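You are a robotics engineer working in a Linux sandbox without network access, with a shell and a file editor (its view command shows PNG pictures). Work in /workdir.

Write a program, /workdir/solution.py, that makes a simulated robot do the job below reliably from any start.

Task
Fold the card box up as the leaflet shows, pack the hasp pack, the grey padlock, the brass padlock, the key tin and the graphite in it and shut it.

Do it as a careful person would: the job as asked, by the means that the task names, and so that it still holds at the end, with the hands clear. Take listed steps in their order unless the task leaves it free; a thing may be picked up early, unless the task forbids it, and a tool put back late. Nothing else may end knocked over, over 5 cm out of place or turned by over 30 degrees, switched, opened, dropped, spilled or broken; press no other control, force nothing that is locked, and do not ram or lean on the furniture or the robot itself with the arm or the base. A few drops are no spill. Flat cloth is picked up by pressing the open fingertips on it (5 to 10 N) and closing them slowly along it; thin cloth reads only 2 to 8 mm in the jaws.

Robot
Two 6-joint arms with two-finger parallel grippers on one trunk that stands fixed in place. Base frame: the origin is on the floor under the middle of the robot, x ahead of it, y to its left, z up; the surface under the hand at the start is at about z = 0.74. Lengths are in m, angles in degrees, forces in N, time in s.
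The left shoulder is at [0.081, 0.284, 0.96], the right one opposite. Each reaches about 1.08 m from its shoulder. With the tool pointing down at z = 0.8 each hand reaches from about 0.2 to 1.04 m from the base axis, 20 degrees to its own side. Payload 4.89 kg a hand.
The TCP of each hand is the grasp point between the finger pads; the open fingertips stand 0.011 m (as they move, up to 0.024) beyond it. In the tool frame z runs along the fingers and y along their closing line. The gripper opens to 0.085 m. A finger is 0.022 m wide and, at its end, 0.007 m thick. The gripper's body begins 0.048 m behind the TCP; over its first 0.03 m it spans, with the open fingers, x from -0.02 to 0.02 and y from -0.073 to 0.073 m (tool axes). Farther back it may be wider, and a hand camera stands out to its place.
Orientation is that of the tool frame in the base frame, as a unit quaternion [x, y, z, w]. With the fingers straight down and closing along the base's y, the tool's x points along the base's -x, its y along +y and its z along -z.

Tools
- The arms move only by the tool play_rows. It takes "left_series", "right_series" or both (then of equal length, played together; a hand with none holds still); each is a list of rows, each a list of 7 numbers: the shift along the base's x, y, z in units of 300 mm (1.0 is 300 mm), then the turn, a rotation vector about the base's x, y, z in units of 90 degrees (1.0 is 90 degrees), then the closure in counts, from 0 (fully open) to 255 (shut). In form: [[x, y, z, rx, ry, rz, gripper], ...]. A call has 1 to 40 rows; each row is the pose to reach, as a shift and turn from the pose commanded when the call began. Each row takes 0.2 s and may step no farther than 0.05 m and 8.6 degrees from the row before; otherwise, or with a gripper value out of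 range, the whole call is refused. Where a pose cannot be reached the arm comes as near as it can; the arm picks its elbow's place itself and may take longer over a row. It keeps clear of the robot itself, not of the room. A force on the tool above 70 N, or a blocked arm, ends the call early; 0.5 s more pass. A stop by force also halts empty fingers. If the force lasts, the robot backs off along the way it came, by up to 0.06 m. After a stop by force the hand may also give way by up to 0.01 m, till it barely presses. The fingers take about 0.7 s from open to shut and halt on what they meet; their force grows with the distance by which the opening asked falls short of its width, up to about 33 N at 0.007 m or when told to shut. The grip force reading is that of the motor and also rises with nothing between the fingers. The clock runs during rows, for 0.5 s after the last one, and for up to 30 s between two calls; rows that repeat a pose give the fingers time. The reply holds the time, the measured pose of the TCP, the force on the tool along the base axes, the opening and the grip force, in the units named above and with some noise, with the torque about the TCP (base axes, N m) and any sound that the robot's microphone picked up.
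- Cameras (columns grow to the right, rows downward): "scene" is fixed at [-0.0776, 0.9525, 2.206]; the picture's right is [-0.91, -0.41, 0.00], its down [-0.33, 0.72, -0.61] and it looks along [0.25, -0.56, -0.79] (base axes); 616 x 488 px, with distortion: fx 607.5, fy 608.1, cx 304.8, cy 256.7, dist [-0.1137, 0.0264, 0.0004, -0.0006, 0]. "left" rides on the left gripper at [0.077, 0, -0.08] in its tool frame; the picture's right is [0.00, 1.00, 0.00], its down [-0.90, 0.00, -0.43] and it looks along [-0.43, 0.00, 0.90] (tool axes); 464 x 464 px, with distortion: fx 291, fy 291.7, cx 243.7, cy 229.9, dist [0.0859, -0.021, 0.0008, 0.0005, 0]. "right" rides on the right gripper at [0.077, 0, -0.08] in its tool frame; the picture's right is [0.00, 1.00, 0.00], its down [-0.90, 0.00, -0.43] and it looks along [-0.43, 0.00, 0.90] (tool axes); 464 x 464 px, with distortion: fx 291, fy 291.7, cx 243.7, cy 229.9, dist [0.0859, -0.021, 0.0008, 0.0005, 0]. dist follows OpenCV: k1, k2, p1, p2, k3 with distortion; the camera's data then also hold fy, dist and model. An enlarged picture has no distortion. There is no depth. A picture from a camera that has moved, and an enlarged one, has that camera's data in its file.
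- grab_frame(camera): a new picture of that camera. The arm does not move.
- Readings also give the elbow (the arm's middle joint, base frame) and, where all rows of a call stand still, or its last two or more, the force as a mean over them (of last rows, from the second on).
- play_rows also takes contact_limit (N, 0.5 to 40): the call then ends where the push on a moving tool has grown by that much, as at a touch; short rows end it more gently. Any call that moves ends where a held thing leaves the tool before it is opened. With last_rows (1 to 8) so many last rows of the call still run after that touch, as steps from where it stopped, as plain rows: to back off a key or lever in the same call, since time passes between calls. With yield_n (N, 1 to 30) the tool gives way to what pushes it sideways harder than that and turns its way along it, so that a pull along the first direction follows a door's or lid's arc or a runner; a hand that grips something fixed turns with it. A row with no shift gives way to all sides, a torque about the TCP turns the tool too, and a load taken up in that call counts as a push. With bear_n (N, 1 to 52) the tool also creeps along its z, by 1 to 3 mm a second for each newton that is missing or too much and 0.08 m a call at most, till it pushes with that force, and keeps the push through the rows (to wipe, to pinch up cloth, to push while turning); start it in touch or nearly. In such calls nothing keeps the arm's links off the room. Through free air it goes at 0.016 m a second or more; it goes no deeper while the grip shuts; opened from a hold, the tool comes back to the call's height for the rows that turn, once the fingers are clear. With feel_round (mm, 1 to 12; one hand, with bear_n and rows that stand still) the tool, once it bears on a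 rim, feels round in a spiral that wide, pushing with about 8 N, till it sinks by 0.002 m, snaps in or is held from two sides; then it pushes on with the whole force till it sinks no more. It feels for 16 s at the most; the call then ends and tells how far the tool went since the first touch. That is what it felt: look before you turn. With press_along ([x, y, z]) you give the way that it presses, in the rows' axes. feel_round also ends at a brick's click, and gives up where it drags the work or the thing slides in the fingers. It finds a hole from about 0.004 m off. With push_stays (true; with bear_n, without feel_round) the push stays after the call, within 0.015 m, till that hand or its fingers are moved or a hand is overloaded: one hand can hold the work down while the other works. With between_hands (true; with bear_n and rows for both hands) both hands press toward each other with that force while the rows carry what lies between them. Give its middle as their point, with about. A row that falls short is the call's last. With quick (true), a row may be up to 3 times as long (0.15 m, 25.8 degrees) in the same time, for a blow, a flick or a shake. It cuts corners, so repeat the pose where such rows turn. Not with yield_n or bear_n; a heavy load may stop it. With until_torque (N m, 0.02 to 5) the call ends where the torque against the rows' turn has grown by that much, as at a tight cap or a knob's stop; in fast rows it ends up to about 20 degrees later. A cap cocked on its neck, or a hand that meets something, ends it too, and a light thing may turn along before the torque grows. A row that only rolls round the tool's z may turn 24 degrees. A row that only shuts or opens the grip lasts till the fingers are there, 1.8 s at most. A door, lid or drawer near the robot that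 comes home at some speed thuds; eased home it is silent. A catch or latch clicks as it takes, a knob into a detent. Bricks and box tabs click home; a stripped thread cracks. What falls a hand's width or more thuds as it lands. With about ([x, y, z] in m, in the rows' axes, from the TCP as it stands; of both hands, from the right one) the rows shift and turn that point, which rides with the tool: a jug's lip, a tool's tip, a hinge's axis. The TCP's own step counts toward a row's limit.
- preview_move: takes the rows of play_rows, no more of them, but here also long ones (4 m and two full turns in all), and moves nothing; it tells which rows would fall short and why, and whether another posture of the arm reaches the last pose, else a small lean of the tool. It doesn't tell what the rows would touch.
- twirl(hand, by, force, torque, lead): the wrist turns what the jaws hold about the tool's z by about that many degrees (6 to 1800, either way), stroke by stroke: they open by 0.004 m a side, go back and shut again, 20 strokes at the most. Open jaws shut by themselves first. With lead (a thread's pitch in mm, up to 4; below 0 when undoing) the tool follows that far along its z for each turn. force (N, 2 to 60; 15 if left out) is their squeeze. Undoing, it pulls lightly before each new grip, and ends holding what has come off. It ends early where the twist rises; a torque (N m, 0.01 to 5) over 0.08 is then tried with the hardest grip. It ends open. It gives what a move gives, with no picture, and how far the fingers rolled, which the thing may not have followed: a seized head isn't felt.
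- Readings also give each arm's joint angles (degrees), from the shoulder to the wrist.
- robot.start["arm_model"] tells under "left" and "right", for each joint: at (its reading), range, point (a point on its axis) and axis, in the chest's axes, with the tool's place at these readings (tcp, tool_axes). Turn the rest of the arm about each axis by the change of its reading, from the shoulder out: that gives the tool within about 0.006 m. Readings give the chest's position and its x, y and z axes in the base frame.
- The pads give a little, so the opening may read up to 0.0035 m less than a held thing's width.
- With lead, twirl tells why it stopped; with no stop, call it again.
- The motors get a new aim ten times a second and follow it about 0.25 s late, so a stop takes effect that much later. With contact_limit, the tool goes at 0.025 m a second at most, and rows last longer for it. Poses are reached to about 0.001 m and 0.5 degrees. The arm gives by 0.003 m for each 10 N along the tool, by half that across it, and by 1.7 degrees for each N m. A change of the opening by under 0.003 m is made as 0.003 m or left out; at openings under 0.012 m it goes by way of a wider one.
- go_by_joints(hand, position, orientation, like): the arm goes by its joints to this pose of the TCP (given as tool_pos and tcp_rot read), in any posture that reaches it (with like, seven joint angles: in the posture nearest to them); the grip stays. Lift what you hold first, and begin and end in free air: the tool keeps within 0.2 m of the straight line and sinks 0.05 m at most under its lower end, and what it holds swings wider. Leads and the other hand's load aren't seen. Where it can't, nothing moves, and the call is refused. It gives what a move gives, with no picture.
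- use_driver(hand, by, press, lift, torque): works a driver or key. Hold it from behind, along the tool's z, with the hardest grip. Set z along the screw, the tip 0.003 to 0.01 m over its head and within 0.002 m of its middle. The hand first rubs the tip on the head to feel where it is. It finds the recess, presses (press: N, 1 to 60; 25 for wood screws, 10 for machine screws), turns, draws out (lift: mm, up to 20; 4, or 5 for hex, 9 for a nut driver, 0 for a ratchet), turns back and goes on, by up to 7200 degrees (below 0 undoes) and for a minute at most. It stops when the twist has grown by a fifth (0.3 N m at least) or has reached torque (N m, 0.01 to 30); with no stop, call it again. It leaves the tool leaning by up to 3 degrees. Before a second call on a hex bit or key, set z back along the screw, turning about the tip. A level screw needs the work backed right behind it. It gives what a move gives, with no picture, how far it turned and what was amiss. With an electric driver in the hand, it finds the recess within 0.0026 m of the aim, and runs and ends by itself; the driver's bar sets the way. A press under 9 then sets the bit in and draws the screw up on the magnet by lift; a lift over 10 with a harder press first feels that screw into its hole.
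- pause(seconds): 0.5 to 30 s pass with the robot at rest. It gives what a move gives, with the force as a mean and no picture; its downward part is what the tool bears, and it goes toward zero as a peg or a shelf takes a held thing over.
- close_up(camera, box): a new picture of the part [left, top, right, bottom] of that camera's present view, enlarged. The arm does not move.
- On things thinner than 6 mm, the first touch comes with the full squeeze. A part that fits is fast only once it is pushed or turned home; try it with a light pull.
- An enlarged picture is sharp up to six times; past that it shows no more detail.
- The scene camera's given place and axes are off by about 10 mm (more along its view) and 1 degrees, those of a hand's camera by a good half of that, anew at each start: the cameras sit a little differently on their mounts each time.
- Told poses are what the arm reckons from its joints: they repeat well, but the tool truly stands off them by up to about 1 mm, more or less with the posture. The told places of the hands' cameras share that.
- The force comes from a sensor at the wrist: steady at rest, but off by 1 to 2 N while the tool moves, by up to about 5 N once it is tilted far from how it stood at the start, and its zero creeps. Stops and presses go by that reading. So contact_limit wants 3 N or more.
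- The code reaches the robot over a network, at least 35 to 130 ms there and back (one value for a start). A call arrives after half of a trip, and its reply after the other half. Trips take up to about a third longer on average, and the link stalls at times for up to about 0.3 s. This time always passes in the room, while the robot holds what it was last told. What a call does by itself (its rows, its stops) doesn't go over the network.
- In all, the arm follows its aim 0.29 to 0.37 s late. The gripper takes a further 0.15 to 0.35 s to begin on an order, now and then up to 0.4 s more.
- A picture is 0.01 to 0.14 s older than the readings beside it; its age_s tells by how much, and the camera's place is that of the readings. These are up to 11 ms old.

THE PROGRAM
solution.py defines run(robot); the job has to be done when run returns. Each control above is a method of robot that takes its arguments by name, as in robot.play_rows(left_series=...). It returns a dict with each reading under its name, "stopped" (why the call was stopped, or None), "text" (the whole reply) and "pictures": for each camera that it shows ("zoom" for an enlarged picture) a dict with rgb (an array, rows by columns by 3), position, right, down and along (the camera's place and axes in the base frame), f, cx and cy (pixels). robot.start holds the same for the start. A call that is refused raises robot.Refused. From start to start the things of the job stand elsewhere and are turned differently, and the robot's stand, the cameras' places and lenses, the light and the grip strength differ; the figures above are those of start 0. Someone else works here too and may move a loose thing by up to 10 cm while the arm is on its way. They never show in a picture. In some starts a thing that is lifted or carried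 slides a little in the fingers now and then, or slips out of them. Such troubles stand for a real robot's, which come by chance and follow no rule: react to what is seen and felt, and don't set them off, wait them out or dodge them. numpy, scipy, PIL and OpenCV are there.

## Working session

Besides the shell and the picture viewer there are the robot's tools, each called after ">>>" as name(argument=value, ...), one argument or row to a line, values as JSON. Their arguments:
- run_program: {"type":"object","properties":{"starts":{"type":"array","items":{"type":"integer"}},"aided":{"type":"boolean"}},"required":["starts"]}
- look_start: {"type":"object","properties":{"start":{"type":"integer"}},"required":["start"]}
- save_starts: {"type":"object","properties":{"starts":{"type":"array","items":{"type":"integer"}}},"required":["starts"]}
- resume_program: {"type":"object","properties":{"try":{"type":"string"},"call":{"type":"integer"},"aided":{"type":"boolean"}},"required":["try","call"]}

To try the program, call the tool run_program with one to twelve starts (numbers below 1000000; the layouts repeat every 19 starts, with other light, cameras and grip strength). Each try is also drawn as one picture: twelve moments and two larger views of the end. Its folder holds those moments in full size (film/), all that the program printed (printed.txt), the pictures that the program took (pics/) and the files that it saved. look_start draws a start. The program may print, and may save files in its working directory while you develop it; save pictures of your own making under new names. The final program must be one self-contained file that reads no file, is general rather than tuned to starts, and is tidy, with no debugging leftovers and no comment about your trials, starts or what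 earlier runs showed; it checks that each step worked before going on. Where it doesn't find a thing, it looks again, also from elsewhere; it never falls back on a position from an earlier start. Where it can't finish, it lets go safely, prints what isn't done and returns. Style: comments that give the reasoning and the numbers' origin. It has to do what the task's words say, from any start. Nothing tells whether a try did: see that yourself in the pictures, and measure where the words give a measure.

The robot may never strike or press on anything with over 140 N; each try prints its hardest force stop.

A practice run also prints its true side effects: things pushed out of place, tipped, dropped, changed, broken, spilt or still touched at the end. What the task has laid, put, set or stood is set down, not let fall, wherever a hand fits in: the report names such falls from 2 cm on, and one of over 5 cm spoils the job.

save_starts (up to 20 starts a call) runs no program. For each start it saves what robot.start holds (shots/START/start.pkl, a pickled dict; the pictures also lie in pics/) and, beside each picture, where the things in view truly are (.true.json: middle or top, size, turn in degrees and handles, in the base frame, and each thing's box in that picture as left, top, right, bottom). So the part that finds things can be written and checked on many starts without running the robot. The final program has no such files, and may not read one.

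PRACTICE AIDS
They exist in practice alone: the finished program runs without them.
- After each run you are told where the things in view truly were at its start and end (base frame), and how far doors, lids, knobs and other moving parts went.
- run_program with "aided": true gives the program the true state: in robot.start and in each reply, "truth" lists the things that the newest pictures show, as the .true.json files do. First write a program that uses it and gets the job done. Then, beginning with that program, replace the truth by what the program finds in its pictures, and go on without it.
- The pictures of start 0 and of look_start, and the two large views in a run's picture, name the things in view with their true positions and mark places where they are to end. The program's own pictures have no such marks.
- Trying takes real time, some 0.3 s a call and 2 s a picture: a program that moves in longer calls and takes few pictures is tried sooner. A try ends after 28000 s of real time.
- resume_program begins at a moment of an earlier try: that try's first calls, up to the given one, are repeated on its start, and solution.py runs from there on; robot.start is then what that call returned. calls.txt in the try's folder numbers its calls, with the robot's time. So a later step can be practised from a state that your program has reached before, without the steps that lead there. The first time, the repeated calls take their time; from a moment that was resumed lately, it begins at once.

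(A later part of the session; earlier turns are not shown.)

```bash
cd /workdir && cat src/h_pack.py src/i_run.py src/c_box.py
```

```text
class Packer(Folder):
    """Packing, with the left hand, which is on the board's side; and shutting the lid."""
    BOARD = 11      # the board's thickness
    GRIP = 3.5      # fingertips above a thing's foot

    def __init__(self, robot):
        super().__init__(robot)
        self.seen = {}      # where each thing was last seen: its foot and its heading

    def ground(self, point):
        """The point under `point` on the board, the box's floor or the table."""
        point = np.array([*point[:2], TABLE])
        if self.room.from_board(point) < -5:
            return point + UP * self.BOARD
        return point + UP * CARD * np.all(np.abs(self.box.local(point)[:2]) < (101, 89))

    def spot(self, item, view, near, reach, least=0.6):
        """Looks for the thing in the view, and once more if it lies higher or lower than supposed.
        Gives the score of the match if it is better than `least`, else 0."""
        foot, heading, score = item.find(view, self.ground(near), reach, self.room)
        if score > 0.4 and self.ground(foot)[2] != foot[2]:
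            foot, heading, score = item.find(view, self.ground(foot), 15, self.room)
        self.compare_item(item, (foot, heading, score))  # dev
        if score <= least:
            return 0
        self.seen[item.name] = foot, heading
        return score

    def seek(self, item, near):
        """Looks for the thing round `near`, on the board and in the box, each from up to three sides.
        A thing in full view scores over 0.8, which glare on the wood does not; failing that the best match counts."""
        best = 0
        for side, place in itertools.product(np.array([(-1, 0, 0), (0, 1, 0), (0, -1, 0)]),
                                             (near, self.room.board, self.box.origin)):
            with contextlib.suppress(Trouble):
                eye = self.eye(self.ground(place) + 70 * side, 260, side, 0)
                view, = self.views_from({"left": eye}, max(self.top(), 150) + 20)
                best = max(best, self.spot(item, view, place, 200, max(best, 0.55)))
            if best > 0.8:
                break
        if not best:
            raise Trouble(f"the {item.name} was not found")

    def skim(self, goal, least=45, **options):
        """Takes the left hand to over the goal, as low as the box allows, so that what slips falls little.
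        A thing sticks out up to 60 mm from the fingers; farther out the hand is higher than a 45 degree cone."""
        rim = self.box.point(rim_points(folded(self.bent))[0][1])

        def clear(pose):
            away = np.linalg.norm(rim[:, :2] - pose.p[:2], axis=1)
            return self.over(pose, max(least, np.max(rim[:, 2] - TABLE + 20 - np.maximum(away - 60, 0))))

        start = clear(self.rig.aim["left"])
        way = self.rig.line("left", start, clear(goal), self.rig.joints("left"), 28)[0]
        self.rig.go({"left": [start] + [clear(pose) for pose in way]}, rest=1, **options)
        self.rig.settle("left")

    def grasp(self, item):
        """The poses to take the thing and to put it down; of the ways to hold it, the one with the least
        turning. Close to its base the arm only reaches with the hand leaning."""
        foot, heading = self.seen[item.name]
        place, along = self.box.point([*item.place, CARD]), self.box.vector([*item.along, 0])
        headings = np.radians(np.arange(0, 180, 15)) if item.disc else [heading]
        others = [other.outline(*self.seen[other.name]) for other in ITEMS if other is not item and other.name in self.seen]
        ways = []
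        for heading, sign, lean in itertools.product(headings, (1, -1), (0, 15, -15)):
            long = np.array([*ray(heading), 0])
            R0, R1 = (axes(-UP, sign * v) @ turn((0, np.radians(lean), 0)) for v in (long, along))
            take, put = (Pose(p + UP * (self.GRIP + abs(lean) / 7) - R[:, 2] * tip_reach(item.width), R, item.width)
                         for p, R in ((foot, R0), (place, R1)))
            fingers = foot + np.outer((1, -1), R0[:, 1]) * (item.width / 2 + 12)
            crowded = max([0] + [25 - np.linalg.norm(rim - finger, axis=1).min() for rim in others for finger in fingers])
            turning = np.linalg.norm(rotvec(R0.T @ self.rig.aim["left"].R)) + 0.5 * np.linalg.norm(rotvec(R0.T @ R1))
            ways.append((turning + abs(lean) + crowded * item.disc, take, put))
        for _, take, put in sorted(ways, key=lambda way: way[0]):
            if self.rig.can([{"left": [self.over(take, 75), take, self.over(take, 75), self.over(put, 75), put]}]):
                return take, put
        raise Trouble(f"the {item.name} is out of reach")

    def take(self, item, spare):
        """Picks the thing up, with `spare` mm of room beside each finger. Gives the poses of `grasp`."""
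        rig = self.rig
        for _ in range(5):
            # It may be moved while the hand is on its way, so it is looked at again from just above.
            foot = self.seen[item.name][0]
            self.skim(self.grasp(item)[0].moved(gap=85), 75)
            if not self.spot(item, self.snap("left"), foot, 110):
                self.seek(item, foot)
            elif np.linalg.norm(self.seen[item.name][0] - foot) < 12:
                break
        else:
            raise Trouble(f"the {item.name} does not stay in its place")
        take, put = self.grasp(item)
        wide = take.moved(gap=item.width + 2 * spare)
        rig.go({"left": [self.over(wide, 75)]}, rest=2)
        rig.go({"left": [wide.moved(UP * (item.height + 2))]}, step=20)
        rig.go({"left": [wide]}, step=self.touch_step("left", wide), contact_limit=8)
        # 4 mm short of the width give 12 to 20 N, which holds a padlock and spares a carton.
        for squeeze in (4, 7):
            rig.go({"left": [take.moved(gap=item.width - squeeze)]}, rest=3)
            log("   grip", item.name, rig.opening("left"), rig.reply["left_gripper_force"])  # dev
            if self.holds(item):
                return take, put
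        raise Trouble(f"the {item.name} was not gripped")

    def holds(self, item):
        return abs(self.rig.opening("left") - item.width) < 5 and self.rig.reply["left_gripper_force"] > 7

    def set_down(self, item, pose):
        """Lowers the thing until it touches and lets it go. It may have slid down in the fingers."""
        rig, pose = self.rig, pose.moved(gap=self.rig.aim["left"].gap)
        rig.go({"left": [pose.moved(UP * 24)]}, step=20, carrying=True)
        stop = rig.move({"left": [pose.moved(-UP * 1.5)]}, step=2, contact_limit=6, carrying=True)
        high = rig.measured("left").p[2] - pose.p[2]
        log("   set down", round(high, 1), rig.force("left"), (stop or "")[:80])  # dev
        if high > 13:
            return False
        rig.go({"left": [rig.aim["left"].moved(gap=item.width + 8)]}, rest=3)
        rig.go({"left": [self.over(rig.aim["left"], 75)]}, step=20)
        return True

    def packed(self, item):
        """Whether the thing lies on the floor, clear of where the wings, the tuck and the back wall come."""
        x, y, _ = self.box.local(item.outline(*self.seen[item.name])).T
        return np.abs(x).max() < 91 and y.min() > -80 and y.max() < 70

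    def pack(self, item):
        rig = self.rig

        def act(attempt):
            # The right hand watches the box from beside it.
            if np.linalg.norm(self.aside("right").p - rig.aim["right"].p) > 40:
                self.travel({"right": self.aside("right")})
            take, put = self.take(item, 7 if attempt % 2 == 0 else 4.5)
            try:
                before = self.box
                self.skim(put.moved(gap=rig.aim["left"].gap), carrying=True)
                if not self.in_place() and self.make_out([self.snap(hand) for hand in HANDS]):
                    put = self.box.adopt(put, before)
                    self.skim(put.moved(gap=rig.aim["left"].gap), carrying=True)
                if not self.holds(item):
                    raise Trouble(f"the {item.name} slipped out")
                if not self.set_down(item, put):
                    raise Trouble(f"something is in the way of the {item.name}")
            except Trouble:
                if self.holds(item):
                    self.skim(take.moved(gap=rig.aim["left"].gap), carrying=True)
                    self.set_down(item, take)
                raise
            finally:
                self.seen[item.name] = self.ground(rig.aim["left"].tip), self.seen[item.name][1]

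        def done():
            near = self.seen[item.name][0]
            if rig.aim["left"].tip[2] < TABLE + 100:
                rig.go({"left": [self.over(rig.aim["left"].moved(gap=85), 130)]}, rest=2)
            if not self.spot(item, self.snap("left"), near, 60, 0.7):
                self.seek(item, near)
            return self.packed(item)

        if not self.seen:
            # One view of the board serves for all the things.
            self.travel({"right": self.aside("right")})
            self.seek(item, self.room.board)
            view = self.snap("left")
            for other in ITEMS:
                self.spot(other, view, self.room.board, 200, 0.75)
        elif item.name not in self.seen:
            self.seek(item, self.room.board)
        self.repeat(act, done, 6)

    def shut(self):
        """The back hand pushes the lid over from outside. With the lid 22 degrees short of shut the front
        hand turns the tuck in, and both go down together until the tuck is behind the front wall."""
        hand, rig = self.back, self.rig

        def pushing(wall, total, along, lean):
            off = CARD / 2 + 9 * abs(np.sin(np.radians(total + lean)))      # the fingertip's corner touches
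            return self.box.pose(lid_point(wall, total - wall, along, -off), (0, 1), (0, -lean))

        def steering(total, tuck, down):
            a = np.radians(tuck)
            point = lid_point(90, total - 90, 168.6 + down * np.cos(a) + 1.5 * np.sin(a), down * np.sin(a) - 1.5 * np.cos(a))
            return self.box.pose(point + (0, 3, -5), (-1, 0), (0, 60))

        def jammed(zero):
            # Rightly steered, the lid goes down under 7 N.
            return (rig.force(hand) - zero)[2] > 11

        def act(attempt):
            start = self.bent["back wall"] + 0.77 * self.bent.get("lid", 0)
            way = [a for a in ((35, 35, 150, 55), (45, 45, 150, 55), (55, 55, 140, 55), (70, 75, 120, 55),
                               (85, 95, 100, 55), (90, 115, 85, 50), (90, 130, 78, 45), (90, 145, 72, 42)) if a[1] > start]
            first = pushing(start - 14, start - 14, 195, 55) if start < 60 else pushing(90, 140, 72, 42).moved(UP * 25)
            self.arrive({hand: first, self.front: self.box.pose((0, 140, 105), (-1, 0), (0, 60))})
            zero, self.home = rig.force(hand), None     # from here on the lid is in the way of a pinch on a side
            rig.go({hand: [pushing(*a) for a in way + [(90, 158, 70, 40)]]}, step=12, rest=1)
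            self.bent.update({"back wall": 90, "lid": 70})
            self.show("T158", self.front)  # dev
            rig.go({self.front: [steering(158, *a) for a in ((30, 50), (48, 36), (65, 33))]}, step=8)
            for tuck in (104, 111, 118):
                rig.go({self.front: [steering(158, 85, 26), steering(158, tuck, 22)]}, step=5, rest=1)
                self.show(f"tuck {tuck}", self.front)  # dev
                for total, down in ((163, 20), (166, 18), (169, 17)):
                    rig.go({hand: [pushing(90, total + 2, 70, 40)], self.front: [steering(total, tuck, down)]}, step=5, rest=1)
                    self.show(f"T{total}", self.front)  # dev
                    if jammed(zero):
                        break
                else:
                    break
                rig.go({hand: [pushing(90, 158, 70, 40)], self.front: [steering(158, 85, 26)]}, step=5, rest=1)
            else:
                raise Trouble("the lid jams")
            rig.go({self.front: [rig.aim[self.front].moved(self.box.vector((0, 30, 10)))]}, step=8)
            for total in (176, 181, 184, 186):
                rig.go({hand: [pushing(90, total, 70, 40)]}, step=3, rest=1)
                self.show(f"T{total}", self.front)  # dev
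                if (rig.force(hand) - zero)[2] > 7 and total > 181 or (rig.force(hand) - zero)[2] > 20:
                    break
            rig.wait(8)
            rig.go({hand: [rig.aim[hand].moved(UP * 80)]}, step=8)
            self.bent.update({"lid": 91, "tuck": 90})

        def done():
            views = self.views_from(self.look_poses(over=(130, -120)))
            lid = lid_angle(views, self.box)
            log("   lid", lid)  # dev
            if lid is None:
                self.bent.update({"back wall": 50, "lid": 20, "tuck": 70})
                self.look("back wall", "lid")
                return False
            # A tuck that has missed the box stands out beyond the front wall.
            self.bent.update({"back wall": 90, "lid": lid, "tuck": 90})
            if not self.make_out(views, ("tuck",)):
                self.look("tuck")
            return lid > 88 and self.bent["tuck"] > 55

        self.repeat(act, done)

    def steps(self):
        return [("find the blank", self.survey),
                ("fold the sides up", self.sides),
                ("fold the front ears in", lambda: self.ears("front")),
                ("lock the front wall", self.front_wall),
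                ("fold the back ears in", lambda: self.ears("back")),
                ("lift the tuck", self.tuck),
                ("fold the back wall up", lambda: self.back_wall(0)),
                ("fold the wings in", self.wings),
                ("raise the lid", lambda: self.back_wall(40)),
                *[(f"pack the {item.name}", lambda item=item: self.pack(item)) for item in ITEMS],
                ("shut the lid", self.shut)]


def run(robot):
    job = Packer(robot)
    steps = job.steps()
    try:
        while steps:
            steps[0][1]()
            steps.pop(0)
        print("The box is folded, packed and shut.")
    except (Trouble, robot.Refused) as trouble:
        print(f"Stopped, because {trouble}. Not done: {', '.join(name for name, _ in steps)}.")
    job.stand_clear()


def band(*rows):
    """An outline that is symmetric in x, from its (half width, y) rows."""
    return [(x, y) for x, y in rows] + [(-x, y) for x, y in rows[::-1]]


# The flat blank, measured in the box's frame. For each panel: the panel that it hangs on, a point on its
# crease, the way out from that crease, and its outline. The card is 3 mm thick and bends about its middle.
CARD = 3.0
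PANELS = {
    "floor": (None, (0, 0), (0, 1), band((101.3, -89), (101.3, 89))),
    "front wall": ("floor", (0, 89), (0, 1), band((102.5, 89), (102.5, 137.9))),
    "wall top": ("front wall", (0, 137.9), (0, 1), band((100, 137.9), (99.6, 144.7))),
    "inner wall": ("wall top", (0, 144.7), (0, 1), band((99.6, 144.7), (96.5, 193))),
    "back wall": ("floor", (0, -89), (0, -1), band((102.5, -138.4), (102.5, -89))),
    "lid": ("back wall", (0, -138.4), (0, -1), band((97.5, -307), (97.5, -138.4))),
    "tuck": ("lid", (0, -307), (0, -1), band((80.5, -348), (92.5, -307))),
}
SIDES = {"far": 1, "near": -1}
PANELS.update({
    f"{side} {name}": (parent.format(side), np.multiply(point, (s, 1)), np.multiply(out, (s, 1)),
                       np.multiply(outline, (s, 1)))
    for side, s in SIDES.items() for name, parent, point, out, outline in (
        ("side", "floor", (101.3, 0), (1, 0), [(101.3, -86), (150.8, -86), (150.8, 86), (101.3, 86)]),
        ("front ear", "{} side", (0, 86), (0, 1), [(104, 86), (149, 86), (149, 125), (139, 146), (104, 146)]),
        ("back ear", "{} side", (0, -86), (0, -1), [(104, -86), (149, -86), (149, -123), (139, -143), (104, -143)]),
        ("wing", "lid", (97.5, 0), (1, 0), [(97.5, -144.5), (108, -148), (120, -159.5), (130, -173.5),
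                                            (138.3, -191), (138.3, -285), (97.5, -301)]))})


def folded(angles):
    """Each panel's corners (face, corner, xyz) in the box's frame, with the creases at these angles."""
    moves, corners = {None: (np.eye(3), np.zeros(3))}, {}
    for name, (parent, point, out, outline) in PANELS.items():
        R, t = moves[parent]
        pivot = np.array([*point, CARD / 2])
        bent = R @ turn(np.array([out[1], -out[0], 0]) * np.radians(angles.get(name, 0)))
        moves[name] = bent, R @ pivot + t - bent @ pivot
        flat = np.array([[(x, y, z) for x, y in outline] for z in (0, CARD)])
        corners[name] = flat @ bent.T + moves[name][1]
    return corners


def lid_point(wall, lid, along, inward=0):
    """The point `along` the lid from its crease and `inward` off it, with the two creases at these angles."""
    wall, total = np.radians([wall, wall + lid])
    out, z = 49.4 * ray(wall) + along * ray(total) + inward * ray(total + np.pi / 2)
    return np.array([0, -89 - out, CARD / 2 + z])


class Frame:
    """The box's own frame: origin on the table under the middle of its floor, y toward the front wall
    and x toward the side that is farther from the robot. The blank is symmetric in x, so a blank that
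    lies turned round simply gets a mirrored frame."""

    def __init__(self, x, y, heading, mirrored=None):
        self.origin, self.heading = np.array([x, y, TABLE]), heading
        front = np.array([*ray(heading), 0])
        self.mirrored = bool(front[1] < 0) if mirrored is None else mirrored
        self.axes = np.array([np.cross(front, UP) * (-1 if self.mirrored else 1), front, UP])

    def moved(self, dx, dy, degrees):
        return Frame(*(self.origin[:2] + (dx, dy)), self.heading + np.radians(degrees), self.mirrored)

    def way_to(self, goal):
        move = np.r_[(goal.origin - self.origin)[:2], np.degrees(np.angle(np.exp(1j * (goal.heading - self.heading))))]
        return [self.moved(*move * share) for share in np.linspace(0, 1, 7)]

    def near(self, other, distance):
        """Whether both ends of the blank are within this distance of where they are in the other frame."""
        ends = [(0, 150, 0), (0, -300, 0)]
        return np.linalg.norm(self.point(ends) - other.point(ends), axis=1).max() < distance

    def point(self, p):
        return self.origin + np.asarray(p, float) @ self.axes

    def vector(self, v):
        return np.asarray(v, float) @ self.axes

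    def local(self, p):
        return (np.asarray(p, float) - self.origin) @ self.axes.T

    def adopt(self, pose, old):
        """The pose that stands to this frame as `pose` does to the frame `old`."""
        return Pose(self.point(old.local(pose.p)), turn(UP * (self.heading - old.heading)) @ pose.R, pose.gap)

    def pose(self, tip, camera, lean=(0, 0), gap=0):
        """The pose with the middle of the fingertips at `tip`, the hand leaning toward x and y by
        `lean` (degrees) and its camera on the side `camera`."""
        fingers = -self.vector([*np.tan(np.radians(lean)), 1])
        R = axes(fingers, self.vector([*camera, 0]))
        return Pose(self.point(tip) - R[:, 2] * tip_reach(gap), R, gap)
```

```bash
cd /workdir && cat src/d_eyes.py src/e_items.py
```

```text
class Camera:
    """What is learnt about a hand camera: the error of its mount (mm and degrees) and its colour cast."""

    def __init__(self):
        self.mount, self.gains = np.zeros(6), np.ones(3, np.float32)


class View:
    """One picture of a hand camera. Colours are judged by their shares of blue and green against red,
    which shade and exposure leave alone: blue is 0.2 of red on the wooden table, 0.6 on card, 1 on paper."""
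    CARD_TINT = np.array([1, 0.82, 0.6])

    def __init__(self, picture, camera, gap=85):
        self.picture, self.camera, self.mount = picture, camera, camera.mount
        self.rgb = np.asarray(picture["rgb"], np.float32) * camera.gains
        red, green, blue = np.moveaxis(cv2.GaussianBlur(self.rgb, (0, 0), 0.7) + 4, 2, 0)
        self.red, self.green, self.blue = red, green / red, blue / red
        # The fingers fill the lower part of the picture, but for the gap between them.
        rows, columns = np.indices(red.shape)
        self.free = (rows < picture["cy"] + 24 + gap / 4) | (abs(columns - picture["cx"]) < 1.05 * gap)
        warm = (red > 30) & (self.blue < 0.78) & (self.green < 0.95) & self.free
        self.card = np.where(warm, np.clip((self.blue - 0.4) / 0.1, -1, 1), 0).astype(np.float32)

    def cast(self, box):
        """The gains that give the flat blank the card's usual tint."""
        on = (self.cover(box, folded({})) > 0) & (self.card > 0)
        return self.CARD_TINT / (1, np.median(self.green[on]), np.median(self.blue[on]))

    def station(self, mount=None):
        """The camera's place and axes (rows), put right by the error of its mount (mm and degrees)."""
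        mount = self.mount if mount is None else mount
        told = np.array([self.picture[key] for key in ("right", "down", "along")])
        return np.array(self.picture["position"]) * 1000 + mount[:3] @ told, turn(np.radians(mount[3:])) @ told

    def pixels(self, points, mount=None):
        place, camera = self.station(mount)
        x, y, z = np.moveaxis((points - place) @ camera.T, -1, 0)
        # What lies beside or behind the camera is put well outside the picture.
        z = np.maximum(z, np.hypot(x, y) / 1.6 + 1e-6)
        x, y = x / z, y / z
        k1, k2, p1, p2, k3 = self.picture["dist"]
        r2 = x * x + y * y
        scale = 1 + r2 * (k1 + r2 * (k2 + r2 * k3))
        u = x * scale + 2 * p1 * x * y + p2 * (r2 + 2 * x * x)
        v = y * scale + 2 * p2 * x * y + p1 * (r2 + 2 * y * y)
        return np.stack([u * self.picture["f"] + self.picture["cx"], v * self.picture["fy"] + self.picture["cy"]], -1)

    @staticmethod
    def read(image, pixels):
        """The image's values at these pixels (rows, columns, 2); 0 outside the picture."""
        return cv2.remap(image.astype(np.float32), pixels.astype(np.float32), None, cv2.INTER_LINEAR)

    def cover(self, box, corners):
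        """Where the box would show in this picture."""
        mask = np.zeros(self.card.shape, np.uint8)
        for panel in corners.values():
            rim = np.linspace(panel, np.roll(panel, -1, 1), 4).reshape(-1, 3)
            outline = self.pixels(box.point(rim))
            cv2.fillConvexPoly(mask, cv2.convexHull(np.round(outline * 16).astype(np.int32)), 1, shift=4)
        return mask

    def ripple(self, box, a, b):
        """How strongly the flutes of a cut edge show along the line from a to b (box frame), or up to
        3 mm beside it. They repeat about every 6 mm; slots, creases and wood grain are plain along their length."""
        line = np.linspace(a, b, int(np.linalg.norm(b - a)))
        pixels = self.pixels(box.point(line + np.arange(-3, 3.1, 0.5)[:, None, None] * np.cross(unit(b - a), UP)))
        shade = np.log(self.read(self.rgb[..., 1], pixels) + 8)
        swing = np.abs(shade[:, 3:-3] - (shade[:, :-6] + shade[:, 6:]) / 2)
        return np.median(swing * self.read(self.free, pixels[:, 3:-3]), 1).max()


class Plan:
    """A square grid on a level plane, to lay pictures out as seen from straight above."""

    def __init__(self, centre, half, cell, height=TABLE):
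        self.corner, self.cell = np.subtract(centre[:2], half), cell
        steps = np.arange(0, 2 * half, cell)
        x, y = np.meshgrid(self.corner[0] + steps, self.corner[1] + steps)
        self.points = np.stack([x, y, np.full(x.shape, height)], -1)

    def draw(self, view, image):
        return view.read(image, view.pixels(self.points))

    def best(self, layers, stamps):
        """The (score, place, key) of the stamp that gathers the most evidence. A stamp has an image for
        each layer of evidence, with its origin in the middle."""
        found = []
        for key, stamp in stamps:
            _, score, _, cell = cv2.minMaxLoc(sum(cv2.filter2D(layer, -1, image, borderType=cv2.BORDER_CONSTANT)
                                                  for layer, image in zip(layers, stamp)))
            found.append((score, self.corner + np.array(cell) * self.cell, key))
        return max(found, key=lambda item: item[0])

    def stamp(self, outlines, half):
        """Convex outlines (mm about the origin) as an image."""
        middle = int(half / self.cell)
        image = np.zeros((2 * middle + 1,) * 2, np.float32)
        for outline in outlines:
            cells = np.round((np.asarray(outline) / self.cell + middle) * 16).astype(np.int32)
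            cv2.fillConvexPoly(image, cv2.convexHull(cells), 1, shift=4)
        return image


def search_box(views, box, angles, swing):
    """The box's rough place: its shape, as the first view's camera would see it on the table, is tried
    everywhere and turned by up to `swing` degrees."""
    plan = Plan(box.origin, 520, 5)
    evidence = np.clip(sum(plan.draw(view, view.card) for view in views), -1, 1)
    eye, corners = views[0].station()[0], folded(angles)

    def shadow(frame, panel):
        rays = frame.point(panel.reshape(-1, 3)) - eye
        return (eye + rays * (TABLE - eye[2]) / rays[:, 2:] - frame.origin)[:, :2]

    frames = [box.moved(0, 0, degrees) for degrees in np.arange(-swing, swing + 1, 3)]
    _, place, frame = plan.best([evidence], ((f, [plan.stamp([shadow(f, p) for p in corners.values()], 420)])
                                             for f in frames))
    return Frame(*place, frame.heading, box.mirrored)


def rim_points(corners):
    """Points all round each panel (face, point, xyz), with each edge's direction and its panel's middle."""
    points, along, middles = [], [], []
    for name, panel in corners.items():
        outline = np.array(PANELS[name][3])
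        for i in range(len(outline)):
            count = int(np.linalg.norm(outline[i] - outline[i - 1]) / 7)
            share = (np.arange(1, count) / max(count, 1))[None, :, None]
            points.append(panel[:, i - 1, None] + share * (panel[:, i] - panel[:, i - 1])[:, None])
            along += [unit(panel[0, i] - panel[0, i - 1])] * share.size
            middles += [panel.mean((0, 1))] * share.size
    return np.concatenate(points, 1), np.array(along), np.array(middles)


def match_rim(view, box, angles, reach):
    """Pairs the box's outline with the border between card and table, up to `reach` pixels away. Gives the
    points' indices in rim_points, the pixels found and the normals there, and how many points were tried."""
    corners = folded(angles)
    points, along, middles = rim_points(corners)
    faces = view.pixels(box.point(points))
    run = view.pixels(box.point(points[0] + along)) - faces[0]
    normals = run[:, ::-1] * (1, -1) / (np.linalg.norm(run, axis=1, keepdims=True) + 1e-9)
    normals *= np.sign(np.sum(normals * (faces.mean(0) - view.pixels(box.point(middles))), 1))[:, None]
    face = np.argmax(np.sum(faces * normals, 2), 0)
    at = faces[face, np.arange(len(face))]

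    def across(image, offsets):
        return view.read(image, at[:, None] + normals[:, None] * np.asarray(offsets)[:, None])

    outer = across(view.cover(box, corners), [2.5, 4, 6]).max(1) < 0.5
    steps = np.arange(-reach - 3, reach + 3.1, 0.5)
    card, blue = across(view.card, steps), across(view.blue, steps)
    # An edge has card 1.5 to 3 pixels before it and wood as far behind it; of several, the nearest counts.
    last = len(steps) - 12
    before = np.min([card[:, k:k + last] for k in range(4)], 0)
    behind = np.max([card[:, k:k + last] for k in range(9, 13)], 0)
    clean = (before > 0.3) & (behind < -0.3)
    start = np.argmin(np.where(clean, np.abs(steps[6:6 + last]), np.inf), 1)
    window = np.take_along_axis(blue, start[:, None] + np.arange(13), 1)
    inside, outside = window[:, :3].mean(1, keepdims=True), window[:, -3:].mean(1, keepdims=True)
    share = np.clip((window - outside) / np.maximum(inside - outside, 0.05), 0, 1)
    offset = steps[start] + 0.5 * (share.sum(1) - 0.5)
    tried = outer & (np.abs(across(view.card, [-4, 4])).min(1) > 0.3)
    good = np.flatnonzero(outer & clean.any(1))
    return (face[good], good), (at + normals * offset[:, None])[good], normals[good], np.count_nonzero(tried)


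def fit_box(views, box, angles, loose=(), calibrate=False):
    """Fits the box's place, and the angles of the `loose` creases, to its outline in the views. With
    `calibrate` the errors of the cameras' mounts are fitted too. Also gives how many outline points
    agree, and what share that is of those in view."""
    mounts = list({id(view.mount): view.mount for view in views}.values()) if calibrate else []
    # What each unknown may be off by; for a mount it is the stated 5 mm (more along the view) and 0.5 degrees.
    spread = np.r_[10, 10, 3, [10] * len(loose), [5, 5, 8, 0.5, 0.5, 0.5] * len(mounts)]

    def unpack(x):
        bent = {**angles, **{name: angles.get(name, 0) + change for name, change in zip(loose, x[3:])}}
        return box.moved(*x[:3]), bent, dict(zip(map(id, mounts), x[3 + len(loose):].reshape(-1, 6)))

    def misses(x, matches):
        frame, bent, errors = unpack(x)
        points = frame.point(rim_points(folded(bent))[0] if loose else rim)
        return np.concatenate([np.sum((view.pixels(points[index], errors.get(id(view.mount))) - found) * normals, 1)
                               for view, (index, found, normals, _) in zip(views, matches)])

    x, rim = np.zeros(len(spread)), rim_points(folded(angles))[0]
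    for reach in (14, 8, 4, 3):
        matches = [match_rim(view, *unpack(x)[:2], reach) for view in views]
        x = least_squares(lambda x: np.r_[misses(x, matches), 0.5 * x / spread], x, x_scale=spread,
                          loss="cauchy", f_scale=reach / 6, max_nfev=12).x
        for mount in mounts:
            mount[:] = unpack(x)[2][id(mount)]
    agree = np.count_nonzero(np.abs(misses(x, matches)) < 1.5)
    return *unpack(x)[:2], agree, agree / max(sum(match[3] for match in matches), agree, 1)


def overlap(views, box, angles):
    """The pixels of card less those of wood where the box would show."""
    corners = folded(angles)
    return sum(view.card[view.cover(box, corners) > 0].sum() for view in views)


def scan_crease(views, box, angles, name):
    """The angle of one crease at which the box covers the most card and the least wood. Where the
    pictures cannot tell, the angle stays as it was expected. Ears stand before card, so they are
    found by their fluted upper edge instead."""
    def score(angle):
        return overlap(views, box, {**angles, name: angle}) - 3 * abs(angle - angles.get(name, 0))

    def flutes(angle):
        edge = folded({**angles, name: angle})[name].mean(0)[1:3]
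        return max(view.ripple(box, *edge) for view in views)

    if name.endswith("ear"):
        return max(range(-25, 135, 3), key=flutes)
    return max([angles.get(name, 0), *range(-15, 111, 5)], key=score)


def unmoved(views, box, angles):
    """Whether the box is within about 4 mm of this place: then a shift of 8 mm or more fits the pictures
    worse, or along an edge just as well, but never clearly better."""
    here = overlap(views, box, angles)
    gains = np.array([[overlap(views, box.moved(*far * ray(a), 0), angles) - here for a in np.arange(8) * np.pi / 4]
                      for far in (8, 35, 80)])
    log("   glance", gains[0].min().round(), gains.max(1).round())  # dev
    return gains.max() < -0.1 * gains[0].min() and gains[0].min() < -500


def lid_angle(views, box):
    """The angle of a lid that is nearly shut: the one at which its print lies alike in two views.
    None if there is no such angle."""
    def printed(view, lid):
        strip = np.array([lid_point(90, lid, along, -CARD / 2) for along in range(60, 160)])
        pixels = view.pixels(box.point(strip[:, None] + np.outer(np.arange(-88, 89), (1, 0, 0))))
        shade = np.log(view.read(view.rgb[..., 1], pixels) + 8)
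        free = cv2.erode((view.read(view.free, pixels) > 0.99).astype(np.uint8), np.ones((13, 13)))
        detail = (cv2.GaussianBlur(shade, (0, 0), 1) - cv2.GaussianBlur(shade, (0, 0), 4)) * free
        return detail / (np.linalg.norm(detail) + 1e-6)

    likeness, lid = max((np.sum(printed(views[0], lid) * printed(views[1], lid)), lid) for lid in np.arange(55, 100, 0.5))
    log("   likeness", round(likeness, 2), lid)  # dev
    return lid if likeness > 0.55 else None


class Room:
    """What the box and the hands have to keep to: the table's top, the leaflet and the green board."""
    LEAN = np.radians(28)                       # the leaflet leans back by this much
    HEIGHT, DEPTH, WIDTH = 265, 193, 420        # and its stand measures this
    ITEM_TOP = 30                               # the board with the things on it

    def __init__(self, views):
        plan, raised = (Plan((520, -50), 620, 2, TABLE + height) for height in (0, 11))

        def seen(plan, masks):
            union = np.max([plan.draw(view, mask & view.free) > 0.5 for view, mask in zip(views, masks)], 0)
            return cv2.morphologyEx(union.astype(np.uint8), cv2.MORPH_OPEN, np.ones((5, 5))) > 0

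        wood = seen(plan, [view.card < -0.5 for view in views])
        card = seen(plan, [view.card > 0.5 for view in views])
        paper = seen(plan, [(view.blue > 0.78) & (view.green < 1.1) & (view.red > 90) for view in views])
        green = seen(raised, [view.green > np.maximum(1.0, view.blue + 0.15) for view in views])
        # The leaflet's foot is where, going away from the robot, table or card gives way to paper.
        foot = plan.points[paper & ~np.roll(paper, 1, 1) & np.roll(wood | card, 5, 1) & np.roll(wood | card, 9, 1)]
        if wood.sum() < 10000 or len(foot) < 50 or green.sum() < 1000:
            raise Trouble("the table, the leaflet or the board was not found")
        self.top = ConvexHull(plan.points[wood][:, :2]).equations
        _, labels, stats, _ = cv2.connectedComponentsWithStats(green.astype(np.uint8))
        cells = raised.points[labels == 1 + np.argmax(stats[1:, cv2.CC_STAT_AREA])][:, :2]
        middle, size, degrees = cv2.minAreaRect(cells.astype(np.float32))
        self.board, self.board_half = np.array(middle), np.array(size) / 2 + 5
        self.board_axes = ray(np.radians([degrees, degrees + 90])).T
        self.set_leaflet(foot[(foot[:, 0] > plan.points[wood][:, 0].min() + 250) & (self.from_board(foot) > 20), :2])

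    def set_leaflet(self, points):
        lines = [(normal, distance) for normal in ray(np.radians(np.arange(-35, 35, 0.5))).T
                 for distance in points[::8] @ normal]
        points = max((points[abs(points @ normal - distance) < 3] for normal, distance in lines), key=len)
        self.back = unit([1, -np.polyfit(points[:, 1], points[:, 0], 1)[0]])
        self.foot = np.mean(points @ self.back) - 4     # the sheet's lower edge stands a little proud
        self.across = np.array([-self.back[1], self.back[0]])
        # An end that was hidden may lie as far out as the leaflet's width allows.
        low, high = np.percentile(points @ self.across, [1, 99])
        self.ends = min(low, high - self.WIDTH), max(high, low + self.WIDTH)

    def on_table(self, points):
        return -(points[..., :2] @ self.top[:, :2].T + self.top[:, 2]).max(-1)

    def from_leaflet(self, points):
        """Distance from the leaflet's stand; like the next one it errs low and is negative inside."""
        behind, height = points[..., :2] @ self.back - self.foot, points[..., 2] - TABLE
        across = points[..., :2] @ self.across
        return np.max([height * np.sin(self.LEAN) - behind * np.cos(self.LEAN), height - self.HEIGHT,
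                       behind - self.DEPTH, self.ends[0] - across, across - self.ends[1]], 0)

    def from_board(self, points):
        beside = (np.abs((points[..., :2] - self.board) @ self.board_axes.T) - self.board_half).max(-1)
        return np.maximum(beside, points[..., 2] - TABLE - self.ITEM_TOP)


class Item:
    """A thing to pack. Its own x runs along its length, on a padlock toward the shackle; the jaws close
    across its width. Sizes are those of its body (mm), hues in degrees."""

    def __init__(self, name, size, hues, place, along, shackle=0, disc=False):
        self.name, self.hues, self.place, self.along = name, hues, place, along
        self.length, self.width, self.height = size
        self.shackle, self.disc = shackle, disc
        corners = ray(np.radians(np.arange(0, 360, 20))).T if disc else [(1, 1), (1, -1), (-1, -1), (-1, 1)]
        self.body = np.multiply(corners, size[:2]) / 2
        foot, top, out = self.length / 2, self.length / 2 + shackle, 0.37 * self.width
        bars = [[(foot, out), (top - 9, out), (top - 9, out - 6), (foot, out - 6)],
                [(top - 9, out), (top, out - 11), (top, 0), (top - 6, 0), (top - 11, out - 6)]]
        self.bars = [np.multiply(bar, (1, s)) for bar in bars for s in (1, -1)] if shackle else []

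    def evidence(self, view):
        """Two images that are +1 where the body's colour shows, or a shackle's, and -1 for other colours.
        Glare and lettering only add white, so hue tells the things apart, and white counts a little for any."""
        hue, colour, light = np.moveaxis(cv2.cvtColor(cv2.GaussianBlur(view.rgb, (0, 0), 0.8), cv2.COLOR_RGB2HSV), 2, 0)
        pale = colour < 0.17
        if self.hues:
            # Card and wood have hues up to about 35, like shaded brass, but card is duller and wood is richer.
            own = (hue > self.hues[0]) & (hue < self.hues[1]) & ~pale & ((abs(hue - 32) > 8) | (abs(colour - 0.65) < 0.13))
        else:
            own = pale & (light > 40) & (light < 215)
        own = cv2.morphologyEx(cv2.medianBlur(own.astype(np.uint8), 3), cv2.MORPH_CLOSE, np.ones((9, 9))) > 0
        # Chrome mirrors the room and the card, only duller.
        chrome = (pale | (colour < 0.34) & (hue < 60)) & (light > 40)
        return [np.select([own, pale & (light > 150), pale], [1, 0.4, -0.2], -1) * view.free,
                np.where(chrome, 1, -1) * view.free]

    def find(self, view, near, reach, room):
        """Its foot's middle, its heading and the score of the best match within `reach` of the point `near`."""
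        evidence, eye = self.evidence(view), view.station()[0]
        foot, heading, span = np.array(near, float), 0, 0 if self.disc else 180 if self.shackle else 90
        for cell, step in ((2, 6), (1, 1)):
            plan = Plan(foot, reach + 70, cell, foot[2] + self.height)
            # Seen from aside, the thing's foot peeps out from under its top, toward the camera.
            peep = (eye - foot)[:2] * self.height / (eye - foot)[2]
            possible = (room.on_table(plan.points) > 0) & (room.from_leaflet(plan.points) > 0)
            layers = [np.where(possible, plan.draw(view, image), -1).astype(np.float32) for image in evidence]
            score, place, heading = plan.best(layers, ((a, self.stamp(plan, a, peep)) for a in
                                                       heading + np.radians(np.arange(-span, span + 1, step))))
            foot[:2], reach, span = place, 0, min(span, 6)
        return foot, heading, score

    def stamp(self, plan, heading, peep):
        """The thing's shape less a border round it, scaled so that a perfect match gives 1.5.
        Half of a padlock's score comes from its shackle."""
        def part(outlines, weight):
            shape = plan.stamp(outlines, 70)
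            border = cv2.dilate(shape, np.ones((3, 3)), iterations=6 // plan.cell) - shape
            return weight * (shape / shape.sum() - 0.5 * border / border.sum())

        R = turn(UP * heading)[:2, :2].T
        body = [np.vstack([self.body @ R, self.body @ R + peep])]
        if self.shackle:
            return [part(body, 0.7), part([bar @ R + peep / 2 for bar in self.bars], 0.3)]
        return [part(body, 1)]

    def outline(self, foot, heading):
        flat = np.vstack([*np.linspace(self.body, np.roll(self.body, 1, 0), 8), *self.bars])
        return foot + np.column_stack([flat, np.zeros(len(flat))]) @ turn(UP * heading).T


# In the order of packing. The places (box frame) leave room for the fingers between the things, and for
# the lid's wings and tuck along the walls.
ITEMS = [Item("hasp pack", (92, 38, 18), (195, 255), (-37, 33), (1, 0)),
         Item("grey padlock", (36, 45, 18), None, (-52, -22), (0, -1), shackle=29),
         Item("brass padlock", (33, 40, 16), (33, 66), (9.5, -22), (0, -1), shackle=26),
         Item("key tin", (46, 46, 18), (110, 165), (51, 36), (0, 1), disc=True),
         Item("graphite", (78, 26, 18), (-1, 20), (62, -32), (0, 1))]
```

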